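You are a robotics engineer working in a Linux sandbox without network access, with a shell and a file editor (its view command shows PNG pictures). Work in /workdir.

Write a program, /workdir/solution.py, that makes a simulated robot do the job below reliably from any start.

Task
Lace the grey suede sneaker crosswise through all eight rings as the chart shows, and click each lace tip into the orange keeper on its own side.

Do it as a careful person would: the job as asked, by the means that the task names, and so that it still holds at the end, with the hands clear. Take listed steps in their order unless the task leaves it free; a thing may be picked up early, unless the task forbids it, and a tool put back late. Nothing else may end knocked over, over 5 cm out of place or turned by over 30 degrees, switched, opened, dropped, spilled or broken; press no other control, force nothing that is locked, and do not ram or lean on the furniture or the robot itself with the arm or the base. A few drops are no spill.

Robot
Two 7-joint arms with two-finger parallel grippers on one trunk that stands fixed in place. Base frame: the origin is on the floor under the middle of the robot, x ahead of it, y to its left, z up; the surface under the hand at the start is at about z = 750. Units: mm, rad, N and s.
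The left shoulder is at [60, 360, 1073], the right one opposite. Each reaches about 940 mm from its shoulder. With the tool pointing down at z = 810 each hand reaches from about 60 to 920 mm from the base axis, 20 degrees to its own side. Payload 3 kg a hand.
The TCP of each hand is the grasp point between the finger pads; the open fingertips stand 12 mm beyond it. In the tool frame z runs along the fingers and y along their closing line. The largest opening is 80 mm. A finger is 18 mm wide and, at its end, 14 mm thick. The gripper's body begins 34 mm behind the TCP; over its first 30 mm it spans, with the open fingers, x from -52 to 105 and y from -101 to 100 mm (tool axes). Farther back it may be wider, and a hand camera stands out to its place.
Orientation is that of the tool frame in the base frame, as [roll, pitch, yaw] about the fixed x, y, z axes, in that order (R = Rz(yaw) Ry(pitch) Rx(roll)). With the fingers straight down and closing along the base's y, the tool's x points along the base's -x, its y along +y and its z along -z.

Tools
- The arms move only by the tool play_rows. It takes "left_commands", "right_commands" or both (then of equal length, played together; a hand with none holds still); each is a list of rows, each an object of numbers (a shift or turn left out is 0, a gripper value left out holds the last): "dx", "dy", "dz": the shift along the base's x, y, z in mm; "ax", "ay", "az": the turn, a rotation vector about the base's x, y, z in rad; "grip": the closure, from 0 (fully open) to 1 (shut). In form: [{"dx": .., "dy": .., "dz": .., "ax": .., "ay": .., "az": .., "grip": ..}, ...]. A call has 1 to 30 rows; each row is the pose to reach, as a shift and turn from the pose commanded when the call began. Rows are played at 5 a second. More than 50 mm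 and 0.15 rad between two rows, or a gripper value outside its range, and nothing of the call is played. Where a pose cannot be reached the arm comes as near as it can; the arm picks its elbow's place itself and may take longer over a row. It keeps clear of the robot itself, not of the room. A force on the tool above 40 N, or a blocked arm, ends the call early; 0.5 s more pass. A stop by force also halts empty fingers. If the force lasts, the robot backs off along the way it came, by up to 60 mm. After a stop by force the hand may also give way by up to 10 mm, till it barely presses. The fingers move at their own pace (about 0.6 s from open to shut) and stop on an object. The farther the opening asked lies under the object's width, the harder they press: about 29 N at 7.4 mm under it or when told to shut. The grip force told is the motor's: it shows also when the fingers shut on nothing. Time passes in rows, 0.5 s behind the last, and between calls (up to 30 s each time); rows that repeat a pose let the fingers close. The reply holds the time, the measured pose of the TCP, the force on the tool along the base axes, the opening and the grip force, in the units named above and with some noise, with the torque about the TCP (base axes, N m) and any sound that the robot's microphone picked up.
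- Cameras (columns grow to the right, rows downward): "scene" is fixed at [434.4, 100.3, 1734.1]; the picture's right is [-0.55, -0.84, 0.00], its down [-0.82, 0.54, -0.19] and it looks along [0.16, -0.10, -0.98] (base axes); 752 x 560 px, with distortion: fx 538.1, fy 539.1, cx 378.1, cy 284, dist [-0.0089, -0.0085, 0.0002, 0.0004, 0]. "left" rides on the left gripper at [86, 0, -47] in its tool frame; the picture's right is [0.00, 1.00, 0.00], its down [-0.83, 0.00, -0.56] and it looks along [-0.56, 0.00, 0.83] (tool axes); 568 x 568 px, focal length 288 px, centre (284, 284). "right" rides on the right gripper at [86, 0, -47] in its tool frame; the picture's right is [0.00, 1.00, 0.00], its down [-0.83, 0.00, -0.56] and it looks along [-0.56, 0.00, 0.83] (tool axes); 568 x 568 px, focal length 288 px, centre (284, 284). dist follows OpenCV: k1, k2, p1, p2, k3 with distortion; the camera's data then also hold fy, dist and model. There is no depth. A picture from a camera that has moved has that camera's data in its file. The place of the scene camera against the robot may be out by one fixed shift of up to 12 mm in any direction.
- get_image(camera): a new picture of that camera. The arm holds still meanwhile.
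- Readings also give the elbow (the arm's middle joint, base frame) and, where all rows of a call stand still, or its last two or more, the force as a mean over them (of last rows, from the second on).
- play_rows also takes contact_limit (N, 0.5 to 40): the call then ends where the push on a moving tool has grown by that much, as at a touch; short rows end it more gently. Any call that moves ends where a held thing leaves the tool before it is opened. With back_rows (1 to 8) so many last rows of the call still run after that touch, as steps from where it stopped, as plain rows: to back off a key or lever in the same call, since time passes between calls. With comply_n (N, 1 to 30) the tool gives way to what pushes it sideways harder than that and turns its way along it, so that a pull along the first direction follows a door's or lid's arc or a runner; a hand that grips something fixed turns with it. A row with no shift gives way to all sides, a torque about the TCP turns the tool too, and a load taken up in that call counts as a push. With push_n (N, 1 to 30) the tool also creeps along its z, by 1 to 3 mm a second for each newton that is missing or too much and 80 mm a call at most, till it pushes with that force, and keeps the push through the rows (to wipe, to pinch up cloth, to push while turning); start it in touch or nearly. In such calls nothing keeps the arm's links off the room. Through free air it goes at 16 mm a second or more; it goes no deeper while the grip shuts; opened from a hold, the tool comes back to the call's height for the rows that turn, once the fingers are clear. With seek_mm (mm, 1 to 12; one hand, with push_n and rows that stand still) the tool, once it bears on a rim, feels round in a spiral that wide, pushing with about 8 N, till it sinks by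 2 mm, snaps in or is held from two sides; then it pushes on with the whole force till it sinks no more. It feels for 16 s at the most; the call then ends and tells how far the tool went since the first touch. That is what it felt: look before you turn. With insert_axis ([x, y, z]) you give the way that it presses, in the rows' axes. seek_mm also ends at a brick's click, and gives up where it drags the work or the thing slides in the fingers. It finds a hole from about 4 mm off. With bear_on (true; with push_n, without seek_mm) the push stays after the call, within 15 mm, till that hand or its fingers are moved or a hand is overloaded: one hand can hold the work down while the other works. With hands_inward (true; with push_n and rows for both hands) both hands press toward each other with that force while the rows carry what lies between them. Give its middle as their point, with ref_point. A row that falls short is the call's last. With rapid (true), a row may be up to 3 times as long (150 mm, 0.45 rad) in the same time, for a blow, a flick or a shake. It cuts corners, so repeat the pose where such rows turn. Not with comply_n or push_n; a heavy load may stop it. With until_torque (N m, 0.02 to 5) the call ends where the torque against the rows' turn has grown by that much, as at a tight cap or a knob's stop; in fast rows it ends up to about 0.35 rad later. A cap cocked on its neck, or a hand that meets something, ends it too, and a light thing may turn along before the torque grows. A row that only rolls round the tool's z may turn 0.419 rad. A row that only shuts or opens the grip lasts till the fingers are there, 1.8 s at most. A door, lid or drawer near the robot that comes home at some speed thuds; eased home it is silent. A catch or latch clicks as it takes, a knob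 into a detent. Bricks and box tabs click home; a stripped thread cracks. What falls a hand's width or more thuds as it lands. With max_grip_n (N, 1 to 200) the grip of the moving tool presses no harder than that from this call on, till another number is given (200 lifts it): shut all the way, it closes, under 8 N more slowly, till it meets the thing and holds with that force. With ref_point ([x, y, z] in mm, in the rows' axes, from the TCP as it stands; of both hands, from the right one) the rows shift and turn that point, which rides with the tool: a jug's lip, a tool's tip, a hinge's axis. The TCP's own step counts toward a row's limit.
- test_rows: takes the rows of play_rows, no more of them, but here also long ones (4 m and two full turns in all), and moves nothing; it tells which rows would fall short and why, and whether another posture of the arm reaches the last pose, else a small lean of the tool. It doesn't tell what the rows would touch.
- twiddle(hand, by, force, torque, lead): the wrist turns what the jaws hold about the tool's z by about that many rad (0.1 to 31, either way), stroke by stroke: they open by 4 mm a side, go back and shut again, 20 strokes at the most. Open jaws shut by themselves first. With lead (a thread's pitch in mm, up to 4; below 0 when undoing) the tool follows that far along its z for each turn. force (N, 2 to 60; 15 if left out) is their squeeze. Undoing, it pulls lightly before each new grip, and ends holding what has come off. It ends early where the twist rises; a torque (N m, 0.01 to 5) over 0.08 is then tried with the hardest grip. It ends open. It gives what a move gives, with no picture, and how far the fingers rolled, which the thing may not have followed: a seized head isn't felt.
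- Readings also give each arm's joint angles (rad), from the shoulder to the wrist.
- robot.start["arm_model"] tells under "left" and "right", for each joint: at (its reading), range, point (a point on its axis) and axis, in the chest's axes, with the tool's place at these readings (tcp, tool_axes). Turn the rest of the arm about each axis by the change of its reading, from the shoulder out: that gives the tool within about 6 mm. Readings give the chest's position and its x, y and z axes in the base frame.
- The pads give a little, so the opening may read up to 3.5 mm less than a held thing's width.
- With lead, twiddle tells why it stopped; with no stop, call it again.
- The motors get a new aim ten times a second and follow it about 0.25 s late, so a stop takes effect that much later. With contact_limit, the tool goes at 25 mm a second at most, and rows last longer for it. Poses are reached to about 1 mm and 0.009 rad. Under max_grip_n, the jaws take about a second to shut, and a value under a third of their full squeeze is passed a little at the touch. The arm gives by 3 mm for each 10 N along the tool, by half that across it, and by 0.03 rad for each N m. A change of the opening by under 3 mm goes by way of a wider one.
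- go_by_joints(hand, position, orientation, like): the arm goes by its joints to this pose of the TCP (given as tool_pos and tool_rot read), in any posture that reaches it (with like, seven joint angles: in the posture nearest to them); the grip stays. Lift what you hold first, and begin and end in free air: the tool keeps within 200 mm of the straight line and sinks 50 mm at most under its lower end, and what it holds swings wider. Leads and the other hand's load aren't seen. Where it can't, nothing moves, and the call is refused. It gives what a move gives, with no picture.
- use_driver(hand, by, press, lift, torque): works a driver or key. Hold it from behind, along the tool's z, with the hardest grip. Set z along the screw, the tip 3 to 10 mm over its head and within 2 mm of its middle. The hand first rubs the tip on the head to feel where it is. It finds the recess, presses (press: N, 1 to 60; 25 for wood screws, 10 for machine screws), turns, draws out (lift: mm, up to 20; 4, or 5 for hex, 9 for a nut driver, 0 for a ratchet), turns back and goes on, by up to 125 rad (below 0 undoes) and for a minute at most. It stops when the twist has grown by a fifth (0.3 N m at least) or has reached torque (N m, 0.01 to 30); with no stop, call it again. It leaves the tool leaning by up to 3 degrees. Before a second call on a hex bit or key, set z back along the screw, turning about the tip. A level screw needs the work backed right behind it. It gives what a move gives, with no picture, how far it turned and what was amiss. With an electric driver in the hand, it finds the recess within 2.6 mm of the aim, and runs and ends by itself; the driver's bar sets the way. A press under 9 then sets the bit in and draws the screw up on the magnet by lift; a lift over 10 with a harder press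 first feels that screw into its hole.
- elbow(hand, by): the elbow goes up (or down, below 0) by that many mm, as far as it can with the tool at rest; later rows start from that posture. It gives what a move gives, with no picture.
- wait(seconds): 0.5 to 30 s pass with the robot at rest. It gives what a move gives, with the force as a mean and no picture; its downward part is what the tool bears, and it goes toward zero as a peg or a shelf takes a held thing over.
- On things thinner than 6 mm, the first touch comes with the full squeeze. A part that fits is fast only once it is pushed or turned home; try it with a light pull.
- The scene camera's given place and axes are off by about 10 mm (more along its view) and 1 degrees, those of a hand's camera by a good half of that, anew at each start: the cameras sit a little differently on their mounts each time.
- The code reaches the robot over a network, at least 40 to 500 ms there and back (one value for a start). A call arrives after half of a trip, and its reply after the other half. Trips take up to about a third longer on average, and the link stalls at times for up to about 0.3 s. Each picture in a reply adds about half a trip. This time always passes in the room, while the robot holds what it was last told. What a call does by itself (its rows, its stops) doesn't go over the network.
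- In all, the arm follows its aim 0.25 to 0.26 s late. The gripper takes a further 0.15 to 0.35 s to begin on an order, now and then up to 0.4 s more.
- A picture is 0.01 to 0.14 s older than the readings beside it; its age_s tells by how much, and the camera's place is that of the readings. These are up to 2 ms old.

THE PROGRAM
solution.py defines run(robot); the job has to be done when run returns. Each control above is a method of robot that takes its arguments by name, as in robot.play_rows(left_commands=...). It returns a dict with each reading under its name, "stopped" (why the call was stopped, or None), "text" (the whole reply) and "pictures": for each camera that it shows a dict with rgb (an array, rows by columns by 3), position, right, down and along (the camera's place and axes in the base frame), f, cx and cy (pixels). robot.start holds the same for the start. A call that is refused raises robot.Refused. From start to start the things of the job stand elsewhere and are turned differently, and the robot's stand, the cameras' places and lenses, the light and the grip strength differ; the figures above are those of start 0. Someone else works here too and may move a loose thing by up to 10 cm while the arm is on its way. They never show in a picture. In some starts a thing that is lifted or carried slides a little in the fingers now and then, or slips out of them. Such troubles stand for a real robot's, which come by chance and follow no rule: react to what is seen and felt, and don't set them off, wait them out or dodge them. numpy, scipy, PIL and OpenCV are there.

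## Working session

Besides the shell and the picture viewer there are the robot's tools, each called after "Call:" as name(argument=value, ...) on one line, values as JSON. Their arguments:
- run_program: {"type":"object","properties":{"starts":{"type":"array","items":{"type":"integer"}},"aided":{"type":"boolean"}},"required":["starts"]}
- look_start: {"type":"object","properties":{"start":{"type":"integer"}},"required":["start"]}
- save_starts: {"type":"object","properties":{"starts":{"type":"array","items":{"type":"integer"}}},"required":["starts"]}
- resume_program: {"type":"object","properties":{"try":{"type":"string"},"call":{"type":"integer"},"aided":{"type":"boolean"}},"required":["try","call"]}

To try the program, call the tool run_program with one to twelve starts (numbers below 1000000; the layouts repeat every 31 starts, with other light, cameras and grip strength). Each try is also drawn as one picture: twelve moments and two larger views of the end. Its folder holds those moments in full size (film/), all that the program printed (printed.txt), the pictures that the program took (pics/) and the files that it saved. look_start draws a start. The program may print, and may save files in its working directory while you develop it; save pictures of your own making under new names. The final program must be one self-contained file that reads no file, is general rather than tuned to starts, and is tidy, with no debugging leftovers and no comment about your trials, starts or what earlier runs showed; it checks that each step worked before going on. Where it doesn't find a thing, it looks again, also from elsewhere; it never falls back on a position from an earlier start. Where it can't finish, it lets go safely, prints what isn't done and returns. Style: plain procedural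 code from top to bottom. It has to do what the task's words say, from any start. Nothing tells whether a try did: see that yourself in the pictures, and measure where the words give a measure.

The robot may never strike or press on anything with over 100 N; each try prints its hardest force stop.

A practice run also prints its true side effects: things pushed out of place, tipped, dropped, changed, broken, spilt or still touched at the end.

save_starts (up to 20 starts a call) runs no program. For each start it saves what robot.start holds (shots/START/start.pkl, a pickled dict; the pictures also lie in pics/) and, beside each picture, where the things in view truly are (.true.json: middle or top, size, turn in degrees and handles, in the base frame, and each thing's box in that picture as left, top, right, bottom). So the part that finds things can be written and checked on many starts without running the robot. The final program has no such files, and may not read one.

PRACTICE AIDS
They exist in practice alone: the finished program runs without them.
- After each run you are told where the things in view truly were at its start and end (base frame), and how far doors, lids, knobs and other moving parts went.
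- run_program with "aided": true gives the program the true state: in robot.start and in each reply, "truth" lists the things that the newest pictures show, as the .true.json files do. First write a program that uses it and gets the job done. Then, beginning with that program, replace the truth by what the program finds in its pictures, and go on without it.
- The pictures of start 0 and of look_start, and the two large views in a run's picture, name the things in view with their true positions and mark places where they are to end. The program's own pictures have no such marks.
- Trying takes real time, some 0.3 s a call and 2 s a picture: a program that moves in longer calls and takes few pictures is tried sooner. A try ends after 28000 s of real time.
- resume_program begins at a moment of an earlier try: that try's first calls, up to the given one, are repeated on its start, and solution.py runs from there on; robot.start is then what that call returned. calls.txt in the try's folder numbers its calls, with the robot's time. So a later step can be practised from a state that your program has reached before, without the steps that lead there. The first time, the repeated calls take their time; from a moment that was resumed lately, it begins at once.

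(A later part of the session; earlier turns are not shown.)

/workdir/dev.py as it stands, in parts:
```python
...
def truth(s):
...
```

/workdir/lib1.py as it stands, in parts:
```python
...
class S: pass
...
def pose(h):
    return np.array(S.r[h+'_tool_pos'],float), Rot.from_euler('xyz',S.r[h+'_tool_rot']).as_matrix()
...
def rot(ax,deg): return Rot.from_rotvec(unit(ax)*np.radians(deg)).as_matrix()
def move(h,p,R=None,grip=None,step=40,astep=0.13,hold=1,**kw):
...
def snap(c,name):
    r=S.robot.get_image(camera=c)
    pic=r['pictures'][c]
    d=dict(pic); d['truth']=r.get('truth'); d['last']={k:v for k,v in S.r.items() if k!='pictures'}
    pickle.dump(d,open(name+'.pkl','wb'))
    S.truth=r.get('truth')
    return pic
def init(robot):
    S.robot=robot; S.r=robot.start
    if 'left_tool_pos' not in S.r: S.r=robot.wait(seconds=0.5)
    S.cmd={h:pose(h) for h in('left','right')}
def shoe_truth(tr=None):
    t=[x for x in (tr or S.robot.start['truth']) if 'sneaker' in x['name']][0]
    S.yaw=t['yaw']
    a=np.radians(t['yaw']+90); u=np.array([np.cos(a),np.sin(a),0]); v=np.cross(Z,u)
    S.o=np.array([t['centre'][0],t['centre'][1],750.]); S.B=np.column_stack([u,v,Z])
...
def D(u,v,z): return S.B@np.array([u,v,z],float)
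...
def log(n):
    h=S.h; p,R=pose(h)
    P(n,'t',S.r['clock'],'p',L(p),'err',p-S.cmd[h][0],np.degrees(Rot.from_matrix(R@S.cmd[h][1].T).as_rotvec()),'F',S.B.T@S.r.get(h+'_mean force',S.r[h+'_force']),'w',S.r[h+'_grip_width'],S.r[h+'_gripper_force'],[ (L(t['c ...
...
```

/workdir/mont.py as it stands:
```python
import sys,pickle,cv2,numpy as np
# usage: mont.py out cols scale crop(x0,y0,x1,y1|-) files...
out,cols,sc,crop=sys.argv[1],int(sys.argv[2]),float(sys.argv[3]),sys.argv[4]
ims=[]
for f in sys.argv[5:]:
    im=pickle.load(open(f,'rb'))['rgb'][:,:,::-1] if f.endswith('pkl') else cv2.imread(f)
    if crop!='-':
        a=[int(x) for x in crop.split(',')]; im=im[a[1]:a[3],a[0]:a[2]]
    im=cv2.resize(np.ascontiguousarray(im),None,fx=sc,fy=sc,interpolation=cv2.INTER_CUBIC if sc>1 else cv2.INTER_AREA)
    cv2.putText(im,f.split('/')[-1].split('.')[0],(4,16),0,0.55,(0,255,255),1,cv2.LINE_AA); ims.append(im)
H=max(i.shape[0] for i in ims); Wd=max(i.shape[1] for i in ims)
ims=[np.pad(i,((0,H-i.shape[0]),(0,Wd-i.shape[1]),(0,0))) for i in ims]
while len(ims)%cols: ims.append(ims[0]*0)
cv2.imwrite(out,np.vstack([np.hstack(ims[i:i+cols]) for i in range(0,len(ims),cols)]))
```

```bash
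cd /workdir; cat > kin.py <<'E'
import numpy as np
from scipy.spatial.transform import Rotation
def rodr(a,t):
    K=np.array([[0,-a[2],a[1]],[a[2],0,-a[0]],[-a[1],a[0],0]]); return np.eye(3)+np.sin(t)*K+(1-np.cos(t))*K@K
def fk(m,q):
    R=np.eye(3); t=np.zeros(3); ax=[]; pts=[]
    for a,p,d in zip(np.array(m['axis']),np.array(m['point']),q-np.array(m['at'])):
        a=a/np.linalg.norm(a); ax.append(R@a); pts.append(R@p+t)
        Ri=rodr(a,d); t=t+R@(p-Ri@p); R=R@Ri
    P=R@m['tcp']+t; Rt=R@np.array(m['tool_axes']).T
    ax=np.array(ax); J=np.vstack([np.cross(ax,P-np.array(pts)).T,ax.T*300])
    return P+[0,0,1073],Rt,J,np.array(pts)+[0,0,1073]
def ik(m,p,R,q):
    lo,hi=np.array(m['range']).T; q=np.clip(np.array(q,float),lo+.03,hi-.03)
    for i in range(80):
        P,Rt,J,_=fk(m,q); e=np.r_[p-P,300*Rotation.from_matrix(R@Rt.T).as_rotvec()]
        n=np.linalg.norm(e)
        if n<0.5: break
        e*=min(1,80/n); act=np.ones(7)
        for _ in range(2):
            Ja=J*act; dq=Ja.T@np.linalg.solve(Ja@Ja.T+100*np.eye(6),e)
            bad=((q+dq<lo+.03)|(q+dq>hi-.03))
            if not bad.any(): break
            act[bad]=0
        q=np.clip(q+dq,lo+.03,hi-.03)
    return q,n
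E
cat > tmp/t2.py <<'E'
import sys,time;sys.path.insert(0,'.')
from kin import *; import dev,pickle
Z=np.array([0,0,1.])
def unit(v): return v/np.linalg.norm(v)
def frame(x,z):
    z=unit(z); x=unit(np.asarray(x,float)-z*np.dot(x,z)); return np.column_stack([x,np.cross(z,x),z])
for s in range(31):
    d=pickle.load(open(f'shots/{s}/start.pkl','rb')); o,B,a=dev.truth(s)
    W=lambda *x:o+B@np.array(x,float); D=lambda *x:B@np.array(x,float)
    poses=[(W(-78,136,12),D(-1,0,0),-Z),(W(-78,-136,12),D(-1,0,0),-Z),
      (W(-40,140,12),D(0,-1,0),-Z),(W(10,140,12),D(0,-1,0),-Z),(W(-40,-140,12),D(0,1,0),-Z),(W(10,-140,12),D(0,1,0),-Z),
      (W(17,48,110),D(0,1,0),D(.3,0,-1)),(W(17,48,110),D(0,-1,0),D(.3,0,-1)),(W(17,-48,110),D(0,1,0),D(.3,0,-1)),(W(17,-48,110),D(0,-1,0),D(.3,0,-1))]
    out=''
    for h,sg in(('left',1),('right',-1)):
        m=d['arm_model'][h]; out+=' | '
        for p,x,z in poses:
            sh=np.array([60,360*sg,1073]); az=np.arctan2(*(p-sh)[1::-1]); phi=np.arctan2(x[1],x[0])
            rel=(phi-az-np.pi)*sg; rel=(rel+0.78+np.pi)%(2*np.pi)-np.pi-0.78
            q0=[-az*sg,.5,0,1.6,0,1.0,rel]
            q,n=ik(m,p,frame(x,z),q0)
            w=p-unit(z)*200-sh
            out+='%4.0f%s'%(np.linalg.norm(w),' ' if n<1 and abs(q[2])<.5 else ('e' if n<1 else 'X'))
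    print('%2d'%s,o[:2].astype(int),'%4.0f'%np.degrees(a),out)
E
python3 tmp/t2.py
```

```text
 0 [639 -31]  -63  |  722  581  753  792  615  662  690  690  641  641  |  816X 552  816X 813X 541  537  717  717  622  622 
 1 [634 -83]  -58  |  725  623  759  801  659  708  707  707  671  671  |  778  510  782  785  507  512  683  683  587  587 
 2 [ 547 -140]  -32  |  611  681  648  697  716  761  649  649  673  673  |  630  394  648  669  413  446  556  556  473  473 
 3 [676 -27]  -35  |  680  666  717  765  703  752  692  692  687  687  |  805  555  821X 839X 569  594  728  728  640  640 
 4 [ 603 -101]  -66  |  727  600  759  799  635  683  700  700  656  656  |  752  488  752  750  478  475  652  652  557  557 
 5 [672 -71]  -45  |  719  669  755  802  706  756  719  719  702  702  |  795  535  807  820X 543  562  711  711  619  619 
 6 [642  39]  -28  |  610  615  648  696  652  700  626  626  627  627  |  809X 560  825X 844X 575  601  732  732  645  645 
 7 [ 628 -200]  -39  |  727  755  765  814X 792  840X 754  754  764  764  |  680  448  700  722  469  502  609  609  528  528 
 8 [ 638 -189]  -42  |  736  744  774  823X 782  830X 757  757  760  760  |  701  460  718  739  477  508  626  626  541  541 
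 9 [711  20]  -37  |  704  656  741  787  694  743  705  705  688  688  |  865X 609  879X 895X 619  641  785  785  694  694 
10 [658 -51]  -37  |  677  665  715  763  702  751  689  689  685  685  |  781  529  796  813X 542  567  702  702  613  613 
11 [ 639 -106]  -29  |  664  714  701  751  750  797  697  697  714  714  |  717  490  737  762  512  546  649  649  570  570 
12 [ 619 -147]  -67  |  765  643  798  839X 678  726  741  741  699  699  |  744  478  746  747  471  472  646  646  551  551 
13 [ 627 -211]  -62  |  792  708  827X 872X 745  794  782  782  753  753  |  717  452  725  734  455  468  626  626  531  531 
14 [615 -82]  -54  |  696  618  732  776  655  704  686  686  659  659  |  757  490  763  769  489  498  664  664  568  568 
15 [621 -20]  -33  |  622  628  659  708  665  713  638  638  640  640  |  764  512  779  796  525  550  684  684  596  596 
16 [682  68]  -32  |  652  617  689  735  654  703  655  655  643  643  |  865X 610  879X 896X 621  644  785  785  695  695 
17 [ 550 -166]  -27  |  618  718  654  702  752  795  665  665  700  700  |  606  391  628  654  416  454  540  540  465e 465 
18 [710  41]  -27  |  672  667  709  757  705  753  686  686  685  685  |  858X 617  876X 898X 634  664  786  786  702  702 
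19 [659  53]  -67  |  726  540  752  785  570  612  676  676  612  612  |  885X 629  880X 871X 612  599  784  784  691  691 
20 [692 -53]  -32  |  697  703  735  783  741  789  716  716  718  718  |  796  557  815X 836X 575  605  724  724  641  641 
21 [737  20]  -20  |  685  719  723  772  756  804  713  713  725  725  |  849X 633  872X 900X 656  693  789  789  714  714 
22 [603 -29]  -43  |  635  597  671  718  635  684  637  637  623  623  |  762  498  772  782  503  518  674  674  580  580 
23 [664 -20]  -35  |  667  652  704  752  690  739  678  678  673  673  |  800  548  815X 833X 561  586  721  721  633  633 
24 [586 -38]  -37  |  607  608  645  693  645  693  621  621  621  621  |  733  475  746  760  485  506  649  649  558  558 
25 [ 690 -213]  -67  |  859X 738  892X 934X 773  820X 837X 837X 796  796  |  782  515  788  794  514  524  689  689  594  594 
26 [696  44]  -32  |  671  642  708  755  680  729  677  677  667  667  |  859X 607  875X 892X 620  645  782  782  693  693 
27 [565 -27]  -30  |  566  605  604  653  641  687  592  592  605  605  |  713  462  727  745  476  502  633  633  544  544 
28 [ 648 -104]  -56  |  741  652  775  819X 688  737  728  728  697  697  |  776  508  782  789  509  519  683  683  588  588 
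29 [662 -25]  -29  |  651  670  689  738  707  755  673  673  679  679  |  783  544  802  823X 561  592  711  711  627  627 
30 [688  71]  -47  |  697  586  731  772  622  670  675  675  637  637  |  897X 628  903X 908X 627  635  805  805  709  709 
```

```bash
cd /workdir; cat > e5.py <<'E'
def run(robot):
    init(robot); shoe_truth(robot.start['truth'])
    cost={h:max(np.linalg.norm((W(*q)-[60,360*sg,0])[:2]) for q in((-80,136,0),(0,130,0),(0,-130,0))) for h,sg in(('left',1),('right',-1))}
    h=S.h=min(cost,key=lambda k:cost[k]-(15 if k=='left' else 0)); sg=1 if h=='left' else -1
    o='right' if h=='left' else 'left'
    move(o,[330,-sg*520,1150])
    K=W(44,0,125); back=unit((np.array([60,360*sg,0])-K)*[1,1,0])
    views=[(0,0,0,130,0,230),(0,0,0,20,80,150),(0,0,0,20,-80,150),(0,25,0,110,0,120),(-65,0,0,70,0,130),(-65,0,20,70,-30,140),(65,0,0,70,0,130),(65,0,-20,70,30,140),(0,-20,0,60,0,150),(-130*sg,0,0,70,0,140)]
    for i,(yaw,pitch,roll,b,sd,ht) in enumerate(views):
        x=rot(Z,yaw)@back; R0=frame(x,-Z)
        R=R0@rot([0,1,0],-pitch)@rot([1,0,0],roll)
        cam=K+x*b+R0[:,1]*sd+Z*ht
        move(h,cam-R@[86,0,-47],R,hold=1); log('v%d'%i); P(S.r[h+'_joint angles'])
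        snap(h,'v%d'%i)
    R=frame(D(0,-1,0),D(.3,0,-1)); p=W(0,0,190)
    move(h,p,frame(back,-Z)); move(h,p,R); log('test')
    def step(d,n=1):
        S.r=robot.play_rows(**{h+'_commands':[dict(dx=float(d[0]),dy=float(d[1]),dz=float(d[2]))]*n})
        pm,Rm=pose(h); P('step',d,n,'->',pm-p,np.degrees(Rot.from_matrix(Rm@R.T).as_rotvec()),np.round(np.array(S.r[h+'_joint angles'])*1000).astype(int))
    for d in [(0,0,0)]*3+[(.3,0,0)]*6+[(-.3,0,0)]*6+[(0,0,-.3)]*6+[(0,0,.3)]*6+[(0,5,0),(0,-5,0)]*3: step(d)
    for d in [(0,5,0),(0,-5,0)]*3: step(d,4)
E
cat lib1.py e5.py > solution.py
```

```text
(no output)
```

Call:
run_program(starts=[0,7,9,13,16,21,25,30,12,22,17,28], aided=true)

```text
start 0: the program ran to its end; ended at 69 s after 62 calls; force stops 0; side effects: none; picture: runs/008_start0/film.png
truly, at the start (base frame, mm): white shoelace middle [752.0, 16.0, 757.0]; brass lace tip middle [714.0, 116.0, 753.0], turned -153.0 degrees; white shoelace middle [534.0, -96.0, 757.0]; brass lace tip middle [474.0, -7.0, 753.0], turned -153.0 degrees; grey suede sneaker middle [639.0, -31.0, 812.0], turned -153.0 degrees; lacing chart middle [812.0, -266.0, 892.0], turned -125.0 degrees
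truly, at the end (base frame, mm): white shoelace middle [752.0, 16.0, 757.0]; brass lace tip middle [714.0, 116.0, 753.0], turned -153.0 degrees; white shoelace middle [534.0, -96.0, 757.0]; brass lace tip middle [474.0, -7.0, 753.0], turned -153.0 degrees; grey suede sneaker middle [639.0, -31.0, 812.0], turned -153.0 degrees; lacing chart middle [812.0, -266.0, 892.0], turned -125.0 degrees; brown card box lid flap middle [884.0, 254.0, 751.0], turned to 0.0 degrees (shut 90.0, open 0.0)
truly, parts that move: brown card box lid flap turns from 90 (shut) to 0 (open) degrees: 0 at the start, 0 to 0 on the way, 0 at the end

start 7: the program ran to its end; ended at 68 s after 62 calls; force stops 0; side effects: none; picture: runs/008_start7/film.png
truly, at the start (base frame, mm): white shoelace middle [712.0, -110.0, 757.0]; brass lace tip middle [637.0, -34.0, 753.0], turned -129.0 degrees; white shoelace middle [559.0, -302.0, 757.0]; brass lace tip middle [468.0, -245.0, 753.0], turned -129.0 degrees; grey suede sneaker middle [628.0, -200.0, 812.0], turned -129.0 degrees
truly, at the end (base frame, mm): white shoelace middle [712.0, -110.0, 757.0]; brass lace tip middle [637.0, -34.0, 753.0], turned -129.0 degrees; white shoelace middle [559.0, -302.0, 757.0]; brass lace tip middle [468.0, -245.0, 753.0], turned -129.0 degrees; grey suede sneaker middle [628.0, -200.0, 812.0], turned -129.0 degrees; lacing chart middle [875.0, -382.0, 892.0], turned -147.0 degrees
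truly, parts that move: brown card box lid flap turns from 90 (shut) to 0 (open) degrees: 0 at the start, 0 to 0 on the way, 0 at the end

start 9: the program ran to its end; ended at 65 s after 62 calls; force stops 0; side effects: none; picture: runs/008_start9/film.png
truly, at the start (base frame, mm): white shoelace middle [793.0, 112.0, 757.0]; brass lace tip middle [716.0, 186.0, 753.0], turned -127.0 degrees; white shoelace middle [645.0, -84.0, 757.0]; brass lace tip middle [552.0, -29.0, 753.0], turned -127.0 degrees; grey suede sneaker middle [711.0, 20.0, 812.0], turned -127.0 degrees
truly, at the end (base frame, mm): white shoelace middle [793.0, 112.0, 757.0]; brass lace tip middle [716.0, 186.0, 753.0], turned -127.0 degrees; white shoelace middle [645.0, -84.0, 757.0]; brass lace tip middle [552.0, -29.0, 753.0], turned -127.0 degrees; grey suede sneaker middle [711.0, 20.0, 812.0], turned -127.0 degrees; lacing chart middle [949.0, -189.0, 892.0], turned -131.0 degrees; brown card box lid flap middle [954.0, 325.0, 751.0], turned to 0.0 degrees (shut 90.0, open 0.0)
truly, parts that move: brown card box lid flap turns from 90 (shut) to 0 (open) degrees: 0 at the start, 0 to 0 on the way, 0 at the end

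start 13: the program ran to its end; ended at 85 s after 62 calls; force stops 0; side effects: none; picture: runs/008_start13/film.png
truly, at the start (base frame, mm): white shoelace middle [740.0, -162.0, 757.0]; brass lace tip middle [701.0, -62.0, 753.0], turned -152.0 degrees; white shoelace middle [523.0, -277.0, 757.0]; brass lace tip middle [463.0, -189.0, 753.0], turned -152.0 degrees; grey suede sneaker middle [627.0, -211.0, 812.0], turned -152.0 degrees; lacing chart middle [845.0, -470.0, 892.0], turned -151.0 degrees
truly, at the end (base frame, mm): white shoelace middle [740.0, -162.0, 757.0]; brass lace tip middle [701.0, -62.0, 753.0], turned -152.0 degrees; white shoelace middle [523.0, -277.0, 757.0]; brass lace tip middle [463.0, -189.0, 753.0], turned -152.0 degrees; grey suede sneaker middle [627.0, -211.0, 812.0], turned -152.0 degrees; lacing chart middle [845.0, -470.0, 892.0], turned -151.0 degrees
truly, parts that move: brown card box lid flap turns from 90 (shut) to 0 (open) degrees: 0 at the start, 0 to 0 on the way, 0 at the end

start 16: the program ran to its end; ended at 74 s after 62 calls; force stops 0; side effects: none; picture: runs/008_start16/film.png
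truly, at the start (base frame, mm): white shoelace middle [755.0, 167.0, 757.0]; brass lace tip middle [672.0, 233.0, 753.0], turned -122.0 degrees; white shoelace middle [625.0, -41.0, 757.0]; brass lace tip middle [528.0, 5.0, 753.0], turned -122.0 degrees; grey suede sneaker middle [682.0, 68.0, 812.0], turned -122.0 degrees; lacing chart middle [911.0, -240.0, 892.0], turned -131.0 degrees
truly, at the end (base frame, mm): white shoelace middle [755.0, 167.0, 757.0]; brass lace tip middle [672.0, 233.0, 753.0], turned -122.0 degrees; white shoelace middle [625.0, -41.0, 757.0]; brass lace tip middle [528.0, 5.0, 753.0], turned -122.0 degrees; grey suede sneaker middle [682.0, 68.0, 812.0], turned -122.0 degrees; lacing chart middle [911.0, -240.0, 892.0], turned -131.0 degrees; brown card box lid flap middle [954.0, 325.0, 751.0], turned to 0.0 degrees (shut 90.0, open 0.0)
truly, parts that move: brown card box lid flap turns from 90 (shut) to 0 (open) degrees: 0 at the start, 0 to 0 on the way, 0 at the end; brown card box left lid wing turns from 90 (shut) to 0 (open) degrees: 0 at the start, 0 to 0 on the way, 0 at the end; brown card box lid turns from 90 (shut) to 0 (open) degrees: 0 at the start, 0 to 0 on the way, 0 at the end

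start 21: the program ran to its end; ended at 82 s after 62 calls; force stops 0; side effects: none; picture: runs/008_start21/film.png
truly, at the start (base frame, mm): white shoelace middle [787.0, 132.0, 757.0]; brass lace tip middle [691.0, 179.0, 753.0], turned -110.0 degrees; white shoelace middle [705.0, -99.0, 757.0]; brass lace tip middle [600.0, -75.0, 753.0], turned -110.0 degrees; grey suede sneaker middle [737.0, 20.0, 812.0], turned -110.0 degrees; lacing chart middle [926.0, -256.0, 892.0], turned -142.0 degrees
truly, at the end (base frame, mm): white shoelace middle [787.0, 132.0, 757.0]; brass lace tip middle [691.0, 179.0, 753.0], turned -110.0 degrees; white shoelace middle [705.0, -99.0, 757.0]; brass lace tip middle [600.0, -75.0, 753.0], turned -110.0 degrees; grey suede sneaker middle [737.0, 20.0, 812.0], turned -110.0 degrees; lacing chart middle [926.0, -256.0, 892.0], turned -142.0 degrees; brown card box lid flap middle [990.0, 290.0, 751.0], turned to 0.0 degrees (shut 90.0, open 0.0)
truly, parts that move: brown card box lid flap turns from 90 (shut) to 0 (open) degrees: 0 at the start, 0 to 0 on the way, 0 at the end

start 25: the program ran to its end; ended at 85 s after 62 calls; force stops 0; side effects: none; picture: runs/008_start25/film.png
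truly, at the start (base frame, mm): white shoelace middle [807.0, -174.0, 757.0]; brass lace tip middle [777.0, -71.0, 753.0], turned -157.0 degrees; white shoelace middle [581.0, -270.0, 757.0]; brass lace tip middle [528.0, -177.0, 753.0], turned -157.0 degrees; grey suede sneaker middle [690.0, -213.0, 812.0], turned -157.0 degrees
truly, at the end (base frame, mm): white shoelace middle [807.0, -174.0, 757.0]; brass lace tip middle [777.0, -71.0, 753.0], turned -157.0 degrees; white shoelace middle [581.0, -270.0, 757.0]; brass lace tip middle [528.0, -177.0, 753.0], turned -157.0 degrees; grey suede sneaker middle [690.0, -213.0, 812.0], turned -157.0 degrees; lacing chart middle [914.0, -426.0, 892.0], turned -126.0 degrees
truly, parts that move: brown card box lid flap turns from 90 (shut) to 0 (open) degrees: 0 at the start, 0 to 0 on the way, 0 at the end

start 30: the program ran to its end; ended at 76 s after 62 calls; force stops 0; side effects: none; picture: runs/008_start30/film.png
truly, at the start (base frame, mm): white shoelace middle [785.0, 148.0, 757.0]; brass lace tip middle [721.0, 234.0, 753.0], turned -137.0 degrees; white shoelace middle [605.0, -19.0, 757.0]; brass lace tip middle [523.0, 50.0, 753.0], turned -137.0 degrees; grey suede sneaker middle [688.0, 71.0, 812.0], turned -137.0 degrees; lacing chart middle [941.0, -186.0, 892.0], turned -144.0 degrees
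truly, at the end (base frame, mm): white shoelace middle [785.0, 148.0, 757.0]; brass lace tip middle [721.0, 234.0, 753.0], turned -137.0 degrees; white shoelace middle [605.0, -19.0, 757.0]; brass lace tip middle [523.0, 50.0, 753.0], turned -137.0 degrees; grey suede sneaker middle [688.0, 71.0, 812.0], turned -137.0 degrees; lacing chart middle [941.0, -186.0, 892.0], turned -144.0 degrees; brown card box lid flap middle [954.0, 325.0, 751.0], turned to 0.0 degrees (shut 90.0, open 0.0)
truly, parts that move: brown card box lid flap turns from 90 (shut) to 0 (open) degrees: 0 at the start, 0 to 0 on the way, 0 at the end; brown card box left lid wing turns from 90 (shut) to 0 (open) degrees: 0 at the start, 0 to 0 on the way, 0 at the end; brown card box lid turns from 90 (shut) to 0 (open) degrees: 0 at the start, 0 to 0 on the way, 0 at the end

start 12: the program ran to its end; ended at 86 s after 62 calls; force stops 0; side effects: none; picture: runs/008_start12/film.png
truly, at the start (base frame, mm): white shoelace middle [736.0, -109.0, 757.0]; brass lace tip middle [706.0, -6.0, 753.0], turned -157.0 degrees; white shoelace middle [510.0, -204.0, 757.0]; brass lace tip middle [457.0, -110.0, 753.0], turned -157.0 degrees; grey suede sneaker middle [619.0, -147.0, 812.0], turned -157.0 degrees
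truly, at the end (base frame, mm): white shoelace middle [736.0, -109.0, 757.0]; brass lace tip middle [706.0, -6.0, 753.0], turned -157.0 degrees; white shoelace middle [510.0, -204.0, 757.0]; brass lace tip middle [457.0, -110.0, 753.0], turned -157.0 degrees; grey suede sneaker middle [619.0, -147.0, 812.0], turned -157.0 degrees; lacing chart middle [885.0, -312.0, 892.0], turned -126.0 degrees
truly, parts that move: brown card box lid flap turns from 90 (shut) to 0 (open) degrees: 0 at the start, 0 to 0 on the way, 0 at the end

start 22: the program ran to its end; ended at 85 s after 62 calls; force stops 0; side effects: none; picture: runs/008_start22/film.png
truly, at the start (base frame, mm): white shoelace middle [694.0, 54.0, 757.0]; brass lace tip middle [625.0, 135.0, 753.0], turned -133.0 degrees; white shoelace middle [526.0, -126.0, 757.0]; brass lace tip middle [440.0, -62.0, 753.0], turned -133.0 degrees; grey suede sneaker middle [603.0, -29.0, 812.0], turned -133.0 degrees; lacing chart middle [904.0, -153.0, 892.0], turned -132.0 degrees
truly, at the end (base frame, mm): white shoelace middle [694.0, 54.0, 757.0]; brass lace tip middle [625.0, 135.0, 753.0], turned -133.0 degrees; white shoelace middle [526.0, -126.0, 757.0]; brass lace tip middle [440.0, -62.0, 753.0], turned -133.0 degrees; grey suede sneaker middle [603.0, -29.0, 812.0], turned -133.0 degrees; lacing chart middle [904.0, -153.0, 892.0], turned -132.0 degrees
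truly, parts that move: brown card box lid flap turns from 90 (shut) to 0 (open) degrees: 0 at the start, 0 to 0 on the way, 0 at the end

start 17: the program ran to its end; ended at 76 s after 62 calls; force stops 0; side effects: none; picture: runs/008_start17/film.png
truly, at the start (base frame, mm): white shoelace middle [615.0, -61.0, 757.0]; brass lace tip middle [526.0, -1.0, 753.0], turned -117.0 degrees; white shoelace middle [502.0, -279.0, 757.0]; brass lace tip middle [402.0, -241.0, 753.0], turned -117.0 degrees; lacing chart middle [762.0, -403.0, 892.0], turned -139.0 degrees; grey suede sneaker middle [550.0, -166.0, 812.0], turned -117.0 degrees
truly, at the end (base frame, mm): white shoelace middle [615.0, -61.0, 757.0]; brass lace tip middle [526.0, -1.0, 753.0], turned -117.0 degrees; white shoelace middle [502.0, -279.0, 757.0]; brass lace tip middle [402.0, -241.0, 753.0], turned -117.0 degrees; grey suede sneaker middle [550.0, -166.0, 812.0], turned -117.0 degrees; lacing chart middle [762.0, -403.0, 892.0], turned -139.0 degrees
truly, parts that move: brown card box lid flap turns from 90 (shut) to 0 (open) degrees: 0 at the start, 0 to 0 on the way, 0 at the end

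start 28: the program ran to its end; ended at 76 s after 62 calls; force stops 0; side effects: none; picture: runs/008_start28/film.png
truly, at the start (base frame, mm): white shoelace middle [755.0, -44.0, 757.0]; brass lace tip middle [706.0, 52.0, 753.0], turned -146.0 degrees; white shoelace middle [551.0, -180.0, 757.0]; brass lace tip middle [481.0, -98.0, 753.0], turned -146.0 degrees; grey suede sneaker middle [648.0, -104.0, 812.0], turned -146.0 degrees; lacing chart middle [824.0, -334.0, 892.0], turned -136.0 degrees
truly, at the end (base frame, mm): white shoelace middle [755.0, -44.0, 757.0]; brass lace tip middle [706.0, 52.0, 753.0], turned -146.0 degrees; white shoelace middle [551.0, -180.0, 757.0]; brass lace tip middle [481.0, -98.0, 753.0], turned -146.0 degrees; grey suede sneaker middle [648.0, -104.0, 812.0], turned -146.0 degrees; lacing chart middle [824.0, -334.0, 892.0], turned -136.0 degrees
truly, parts that move: brown card box lid flap turns from 90 (shut) to 0 (open) degrees: 0 at the start, 0 to 0 on the way, 0 at the end
```

```bash
cd /workdir; cut -c1-130 runs/008_start0/log.txt; python3 mont.py tmp/a.png 5 0.6 - runs/008_start{0,25,16}/v?.pkl
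```

```text
v0 t 5.1 p [  4.2 -19.9 309.4] err [-0.   0.7  1.4] [-0.  -0.1  0.2] F [ 0.4  0.8 -0.4] w 80.2 0.2 [([-97.0, 134.0, 3.0], 0.0, 90)
[0.386, 0.482, 0.302, 1.45, -0.145, 1.232, 0.084]
v1 t 7.0 p [ 59.   93.5 232.2] err [-10.2   2.6   4.2] [ 0.1  0.1 -0.3] F [-0.5 -0.6 -0.9] w 80.2 0.1 [([-97.0, 134.0, 3.0], 0.0, 
[0.475, 1.134, 0.173, 0.508, -0.157, 1.508, -0.07]
v2 t 8.6 p [ 98.4  25.6 231.2] err [40.6 66.6  3.2] [ 0.   0.1 -0.2] F [0.4 0.3 0.1] w 80.2 0.1 [([-97.0, 134.0, 3.0], 0.0, 90), (
[0.581, 1.159, 0.159, 0.464, -0.145, 1.525, 0.026]
v3 t 10.7 p [ 34.8  -3.3 237.4] err [ 2.7 -0.4 -1.3] [-0.2 -0.1  0.3] F [-0.4 -0.4 -0.5] w 80.2 0.0 [([-97.0, 134.0, 3.0], 0.0, 90
[0.487, 0.459, 0.143, 1.812, -0.131, 0.438, 0.089]
v4 t 13.6 p [ 54.2  -9.4 207.9] err [-0.8  2.3 -0.1] [ 0.3  0.2 -0.2] F [-0.1 -1.1  0.4] w 80.2 0.0 [([-97.0, 134.0, 3.0], 0.0, 90
[0.394, 0.763, 0.358, 1.271, -0.269, 1.159, -0.991]
v5 t 15.1 p [ 28.7 -46.3 221.2] err [ 0.1 -0.2  0.4] [-0.2 -0.   0.4] F [-0.8  0.3  0.2] w 80.2 0.0 [([-97.0, 134.0, 3.0], 0.0, 90
[0.4, 0.88, 0.405, 1.012, -0.133, 1.6, -1.021]
v6 t 19.6 p [ 43.3  15.2 206.2] err [-0.7 -0.3 -1.8] [ 0.  0. -0.] F [ 0.4 -0.2  0.7] w 80.2 0.1 [([-97.0, 134.0, 3.0], 0.0, 90), 
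[0.623, 0.737, -0.026, 1.274, 0.021, 1.131, 1.105]
v7 t 21.1 p [ -1.9  14.9 221.4] err [ 1.  -0.4  0.6] [-0.4  0.1 -0.1] F [0.6 0.6 0.8] w 80.2 0.1 [([-97.0, 134.0, 3.0], 0.0, 90), 
[0.663, 0.85, -0.082, 1.002, -0.084, 1.602, 1.117]
v8 t 23.2 p [ 31.8   5.  207.4] err [-4.9 15.9  6. ] [ 5.6 -6.3 16.3] F [-0.   0.6 -0.3] w 80.2 0.0 [([-97.0, 134.0, 3.0], 0.0, 90
[0.604, 1.159, 0.063, 0.478, -0.098, 1.829, 0.318]
v9 t 28.1 p [ 40.2 -17.2 218.6] err [-1.6 -0.4  0.6] [ 0.2 -0.1  0.3] F [-0.2  0.1  0.1] w 80.2 0.1 [([-97.0, 134.0, 3.0], 0.0, 90
[0.311, 0.705, 0.457, 1.37, -0.325, 1.14, -2.079]
test t 35.2 p [ -0.5   0.8 189.1] err [ 0.5  0.8 -0.9] [-0.1 -0.1 -0.2] F [ 0.4 -0.9 -0.3] w 80.2 0.0 [([-97.0, 134.0, 3.0], 0.0, 
step (0, 0, 0) 1 -> [ 0.5  0.9 -1.2] [-0.1 -0.1 -0.2] [ 604  492  -30 1810  281  602  833]
step (0, 0, 0) 1 -> [ 0.6  0.9 -1.1] [-0.1 -0.1 -0.2] [ 604  492  -30 1810  281  602  833]
step (0, 0, 0) 1 -> [ 0.5  0.9 -1.1] [-0.1 -0.1 -0.2] [ 604  492  -30 1810  281  602  833]
step (0.3, 0, 0) 1 -> [ 0.5  0.9 -1.1] [-0.1 -0.1 -0.2] [ 604  492  -30 1810  281  602  833]
step (0.3, 0, 0) 1 -> [ 0.5  0.9 -1.1] [-0.1 -0.1 -0.2] [ 604  492  -30 1810  281  602  833]
step (0.3, 0, 0) 1 -> [ 1.4  0.4 -1.3] [-0.1 -0.1 -0.2] [ 604  494  -31 1805  281  604  834]
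step (0.3, 0, 0) 1 -> [ 1.4  0.5 -1.2] [-0.1 -0.1 -0.2] [ 604  494  -31 1805  281  604  834]
step (0.3, 0, 0) 1 -> [ 1.4  0.3 -2.3] [-0.1 -0.1 -0.2] [ 604  496  -30 1806  281  602  833]
step (0.3, 0, 0) 1 -> [ 1.4  0.3 -2.2] [-0.1 -0.1 -0.2] [ 604  496  -30 1806  281  602  833]
step (-0.3, 0, 0) 1 -> [ 1.5  0.3 -1. ] [-0.1 -0.1 -0.2] [ 604  494  -31 1805  281  604  834]
step (-0.3, 0, 0) 1 -> [ 1.4  0.3 -1.2] [-0.1 -0.1 -0.2] [ 604  494  -31 1805  281  604  834]
step (-0.3, 0, 0) 1 -> [ 0.4  0.9 -1.1] [-0.1 -0.1 -0.2] [ 604  490  -30 1810  281  602  833]
step (-0.3, 0, 0) 1 -> [ 0.5  0.9 -1.2] [-0.1 -0.1 -0.2] [ 604  492  -30 1810  281  602  833]
step (-0.3, 0, 0) 1 -> [ 0.5  0.9 -1.2] [-0.1 -0.1 -0.2] [ 604  492  -30 1810  281  602  833]
step (-0.3, 0, 0) 1 -> [ 0.5  0.9 -1.2] [-0.1 -0.1 -0.2] [ 604  492  -30 1810  281  602  833]
step (0, 0, -0.3) 1 -> [ 0.5  0.9 -1.2] [-0.1 -0.1 -0.2] [ 604  492  -30 1810  281  602  833]
step (0, 0, -0.3) 1 -> [-0.4  1.4 -1.2] [-0.1 -0.1 -0.2] [ 604  489  -30 1815  281  600  833]
step (0, 0, -0.3) 1 -> [-0.5  1.3 -2.1] [-0.1 -0.1 -0.2] [ 604  490  -30 1815  283  599  833]
step (0, 0, -0.3) 1 -> [-0.5  1.3 -2. ] [-0.1 -0.1 -0.2] [ 604  490  -30 1815  283  599  833]
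step (0, 0, -0.3) 1 -> [-0.5  1.3 -2. ] [-0.1 -0.1 -0.2] [ 604  490  -30 1815  283  599  833]
step (0, 0, -0.3) 1 -> [ 0.3  2.1 -2.2] [-0.1 -0.1 -0.2] [ 602  490  -30 1815  283  599  831]
step (0, 0, 0.3) 1 -> [ 0.3  2.  -2.2] [-0.1 -0.1 -0.2] [ 602  490  -30 1815  283  599  831]
step (0, 0, 0.3) 1 -> [ 0.3  2.  -2.2] [-0.1 -0.1 -0.2] [ 602  490  -30 1815  283  599  831]
step (0, 0, 0.3) 1 -> [ 0.7  1.7 -1.7] [-0.1 -0.1 -0.2] [ 602  490  -30 1812  281  600  831]
step (0, 0, 0.3) 1 -> [ 0.6  1.7 -1.6] [-0.1 -0.1 -0.2] [ 602  490  -30 1812  281  600  831]
step (0, 0, 0.3) 1 -> [ 0.6  1.7 -1.6] [-0.1 -0.1 -0.2] [ 602  490  -30 1812  281  600  831]
step (0, 0, 0.3) 1 -> [ 0.   0.8 -1.5] [-0.1 -0.1 -0.2] [ 604  490  -30 1812  281  600  833]
step (0, 5, 0) 1 -> [ 0.   5.6 -1.5] [-0.1 -0.1 -0.2] [ 599  483  -28 1824  284  597  824]
step (0, -5, 0) 1 -> [ 0.1  1.  -1.3] [-0.1 -0.1 -0.2] [ 604  490  -30 1812  281  600  834]
step (0, 5, 0) 1 -> [-0.2  5.4 -1.8] [-0.1 -0.1 -0.2] [ 599  483  -28 1824  284  597  826]
step (0, -5, 0) 1 -> [-0.1  0.8 -1.9] [-0.1 -0.1 -0.2] [ 604  490  -30 1812  281  600  834]
step (0, 5, 0) 1 -> [ 0.2  5.2 -1.5] [-0.1 -0.1 -0.2] [ 597  485  -28 1822  284  597  826]
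step (0, -5, 0) 1 -> [ 0.9 -0.9 -1.5] [-0.1 -0.1 -0.2] [ 606  496  -30 1805  279  602  836]
step (0, 5, 0) 4 -> [ 0.6  5.3 -2. ] [-0.1 -0.1 -0.2] [ 597  487  -28 1820  283  597  826]
step (0, -5, 0) 4 -> [ 0.   0.5 -2.1] [-0.1 -0.1 -0.2] [ 604  492  -28 1812  279  599  834]
step (0, 5, 0) 4 -> [ 0.8  5.2 -2. ] [-0.1 -0.1 -0.2] [ 597  487  -28 1819  283  599  826]
step (0, -5, 0) 4 -> [ 0.4  1.4 -1.9] [-0.1 -0.1 -0.2] [ 602  490  -28 1812  281  600  833]
step (0, 5, 0) 4 -> [ 0.2  5.9 -0.3] [-0.1 -0.1 -0.2] [ 595  482  -28 1822  283  599  826]
step (0, -5, 0) 4 -> [-0.5  0.  -0.5] [-0.1 -0.1 -0.2] [ 604  490  -28 1810  278  602  838]
```

```bash
cd /workdir && ls && cat lib1.py && cat vis.py
```

```text
dev.py
e1.py
e2.py
e3.py
e4.py
e5.py
kin.py
lib0.py
lib1.py
mont.py
pics
runs
shots
solution.py
start0
tmp
vis.py
import numpy as np, cv2, pickle, time
from scipy.spatial.transform import Rotation as Rot
np.set_printoptions(precision=1,suppress=True,linewidth=200)
Z=np.array([0,0,1.])
class S: pass
LOG=open('log.txt','w')
def P(*a): print(*a,file=LOG,flush=True)
def unit(v): v=np.asarray(v,float); return v/np.linalg.norm(v)
def pose(h):
    return np.array(S.r[h+'_tool_pos'],float), Rot.from_euler('xyz',S.r[h+'_tool_rot']).as_matrix()
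def frame(x,z):
    z=unit(z); x=unit(np.asarray(x,float)-z*np.dot(x,z)); return np.column_stack([x,np.cross(z,x),z])
def rot(ax,deg): return Rot.from_rotvec(unit(ax)*np.radians(deg)).as_matrix()
def move(h,p,R=None,grip=None,step=40,astep=0.13,hold=1,**kw):
    p0,R0=pose(h)
    if R is None: R=S.cmd[h][1]
    p=np.asarray(p,float)
    rv=Rot.from_matrix(R@R0.T).as_rotvec()
    n=int(max(1,np.ceil(np.linalg.norm(p-p0)/step),np.ceil(np.linalg.norm(rv)/astep)))
    if n+hold>30:
        move(h,(p+p0)/2,Rot.from_rotvec(rv/2).as_matrix()@R0,grip,step,astep,0,**kw)
        if S.r['stopped']: return S.r
        return move(h,p,R,grip,step,astep,hold,**kw)
    rows=[]
    for i in list(range(1,n+1))+[n]*hold:
        d=(p-p0)*i/n; a=rv*i/n
        row=dict(dx=d[0],dy=d[1],dz=d[2],ax=a[0],ay=a[1],az=a[2])
        if grip is not None: row['grip']=grip
        rows.append({k:float(v) for k,v in row.items()})
    S.r=S.robot.play_rows(**{h+'_commands':rows},**kw)
    S.cmd[h]=(p,R)
    if S.r['stopped']: P('stopped',S.r['stopped'])
    return S.r
def grip(h,w,hold=0,**kw):
    S.r=S.robot.play_rows(**{h+'_commands':[dict(grip=1-w/80)]*(1+hold)},**kw)
def snap(c,name):
    r=S.robot.get_image(camera=c)
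    pic=r['pictures'][c]
    d=dict(pic); d['truth']=r.get('truth'); d['last']={k:v for k,v in S.r.items() if k!='pictures'}
    pickle.dump(d,open(name+'.pkl','wb'))
    S.truth=r.get('truth')
    return pic
def init(robot):
    S.robot=robot; S.r=robot.start
    if 'left_tool_pos' not in S.r: S.r=robot.wait(seconds=0.5)
    S.cmd={h:pose(h) for h in('left','right')}
def shoe_truth(tr=None):
    t=[x for x in (tr or S.robot.start['truth']) if 'sneaker' in x['name']][0]
    S.yaw=t['yaw']
    a=np.radians(t['yaw']+90); u=np.array([np.cos(a),np.sin(a),0]); v=np.cross(Z,u)
    S.o=np.array([t['centre'][0],t['centre'][1],750.]); S.B=np.column_stack([u,v,Z])
def W(u,v,z): return S.o+S.B@np.array([u,v,z],float)
def D(u,v,z): return S.B@np.array([u,v,z],float)
def L(p): return S.B.T@(np.asarray(p,float)-S.o)
RU=[-59.3,-33.2,-7.2,18.8]; RZ=[81.4,91.2,99.8,106.1]
def log(n):
    h=S.h; p,R=pose(h)
    P(n,'t',S.r['clock'],'p',L(p),'err',p-S.cmd[h][0],np.degrees(Rot.from_matrix(R@S.cmd[h][1].T).as_rotvec()),'F',S.B.T@S.r.get(h+'_mean force',S.r[h+'_force']),'w',S.r[h+'_grip_width'],S.r[h+'_gripper_force'],[ (L(t['centre']).round().tolist(),t['yaw']-S.yaw,t['tilt']) for t in S.r.get('truth',[]) if 'tip' in t['name'] or 'sneak' in t['name']],[l for l in S.r['text'].split('\n') if not l.startswith(('left','right','chest','clock'))])
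def G(w): return 1-w/80
import cv2
import numpy as np
from scipy.optimize import least_squares
from scipy.spatial.transform import Rotation

UP = np.array([0.0, 0.0, 1.0])
KEEPER_U, KEEPER_Z, HOLE_V = 44.0, 125.0, 13.0
TABLE=750.0

def unit(v):
    v = np.asarray(v, float)
    return v / np.linalg.norm(v)

def about(axis, angle):
    return Rotation.from_rotvec(unit(axis) * angle).as_matrix()

def camera_axes(pic):
    return np.column_stack([pic["right"], pic["down"], pic["along"]])

def project(pic, points):
    q = (np.asarray(points, float) - pic["position"]) @ camera_axes(pic)
    depth = np.maximum(q[..., 2], 1e-3)
    x, y = q[..., 0] / depth, q[..., 1] / depth
    if "dist" in pic:
        k1, k2, p1, p2, k3 = pic["dist"]
        r = np.minimum(x * x + y * y, 2.0)
        g = 1 + r * (k1 + r * (k2 + r * k3))
        x, y = x * g + 2 * p1 * x * y + p2 * (r + 2 * x * x), y * g + p1 * (r + 2 * y * y) + 2 * p2 * x * y
    return np.stack([x * pic["f"] + pic["cx"] - 0.5, y * pic.get("fy", pic["f"]) + pic["cy"] - 0.5], -1)

def ray(pic, pixel):
    matrix = np.array([[pic["f"], 0, pic["cx"] - 0.5], [0, pic.get("fy", pic["f"]), pic["cy"] - 0.5], [0, 0, 1]])
    x, y = cv2.undistortPoints(np.array([[pixel]], float), matrix, np.array(pic.get("dist", [0.0] * 5), float))[0, 0]
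    return unit(camera_axes(pic) @ [x, y, 1.0])

def on_level(pic, pixel, z):
    d = ray(pic, pixel)
    return pic["position"] + d * (z - pic["position"][2]) / min(d[2], -1e-3)

def sample(image, pixels):
    pixels = np.asarray(pixels, np.float32)
    flat = pixels.reshape(-1, 2)
    from scipy.ndimage import map_coordinates
    return map_coordinates(image, [flat[:, 1], flat[:, 0]], order=1, cval=0.0).reshape(pixels.shape[:-1])

def channels(pic):
    return cv2.GaussianBlur(pic["rgb"].astype(np.float32), (0, 0), 0.6).transpose(2, 0, 1)

def orange_mask(pic):
    r, g, b = channels(pic)
    return (r > 1.55 * g) & (r > 2.0 * b) & (g > 0.9 * b) & (r > 45)

def green_mask(pic):
    r, g, b = channels(pic)
    return (g > 1.08 * r + 1) & (g > 0.93 * b) & (g > 25)

def rough_shoe(pic):
    r, g, b = channels(pic)
    orange, green = orange_mask(pic), green_mask(pic)
    if green.mean() < 0.03:
        return None
    dark = ((np.maximum(r, g) < 0.75 * np.median(g[green])) & ~green).astype(np.float32)
    wood = ((r > 1.1 * g) & (g > 1.1 * b) & ~orange).astype(np.float32)
    def patch(us, vs, z):
        return np.array([[u - KEEPER_U, v, z(u)] for u in us for v in vs])
    parts = [(dark, patch(range(-70, 20, 6), range(-24, 25, 6), lambda u: 90 + 0.3 * u)),
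             (dark, patch(range(-142, -118, 6), range(-18, 19, 6), lambda u: 42)),
             (wood, patch(range(80, 120, 6), range(-10, 11, 5), lambda u: 75)),
             (green.astype(np.float32), patch(range(-150, 151, 15), (-125, -105, 105, 125), lambda u: 0)),
             (1 - green.astype(np.float32), patch(range(-120, 1, 8), (-44, 44), lambda u: 25))]
    count, _, stats, centres = cv2.connectedComponentsWithStats(orange.astype(np.uint8))
    best = None
    for i in range(1, count):
        keeper = on_level(pic, centres[i], TABLE + KEEPER_Z - 4)
        area = stats[i, 4] * (np.linalg.norm(keeper - pic["position"]) / pic["f"]) ** 2
        if not 450 < area < 5000:
            continue
        foot = np.array([keeper[0], keeper[1], TABLE])
        for angle in np.radians(np.arange(-180, 180, 2)):
            axes = about(UP, angle)
            score = np.mean([sample(mask, project(pic, foot + points @ axes.T)).mean() for mask, points in parts])
            if best is None or score > best[0]:
                best = (score, foot - axes[:, 0] * KEEPER_U, angle)
    return best
```

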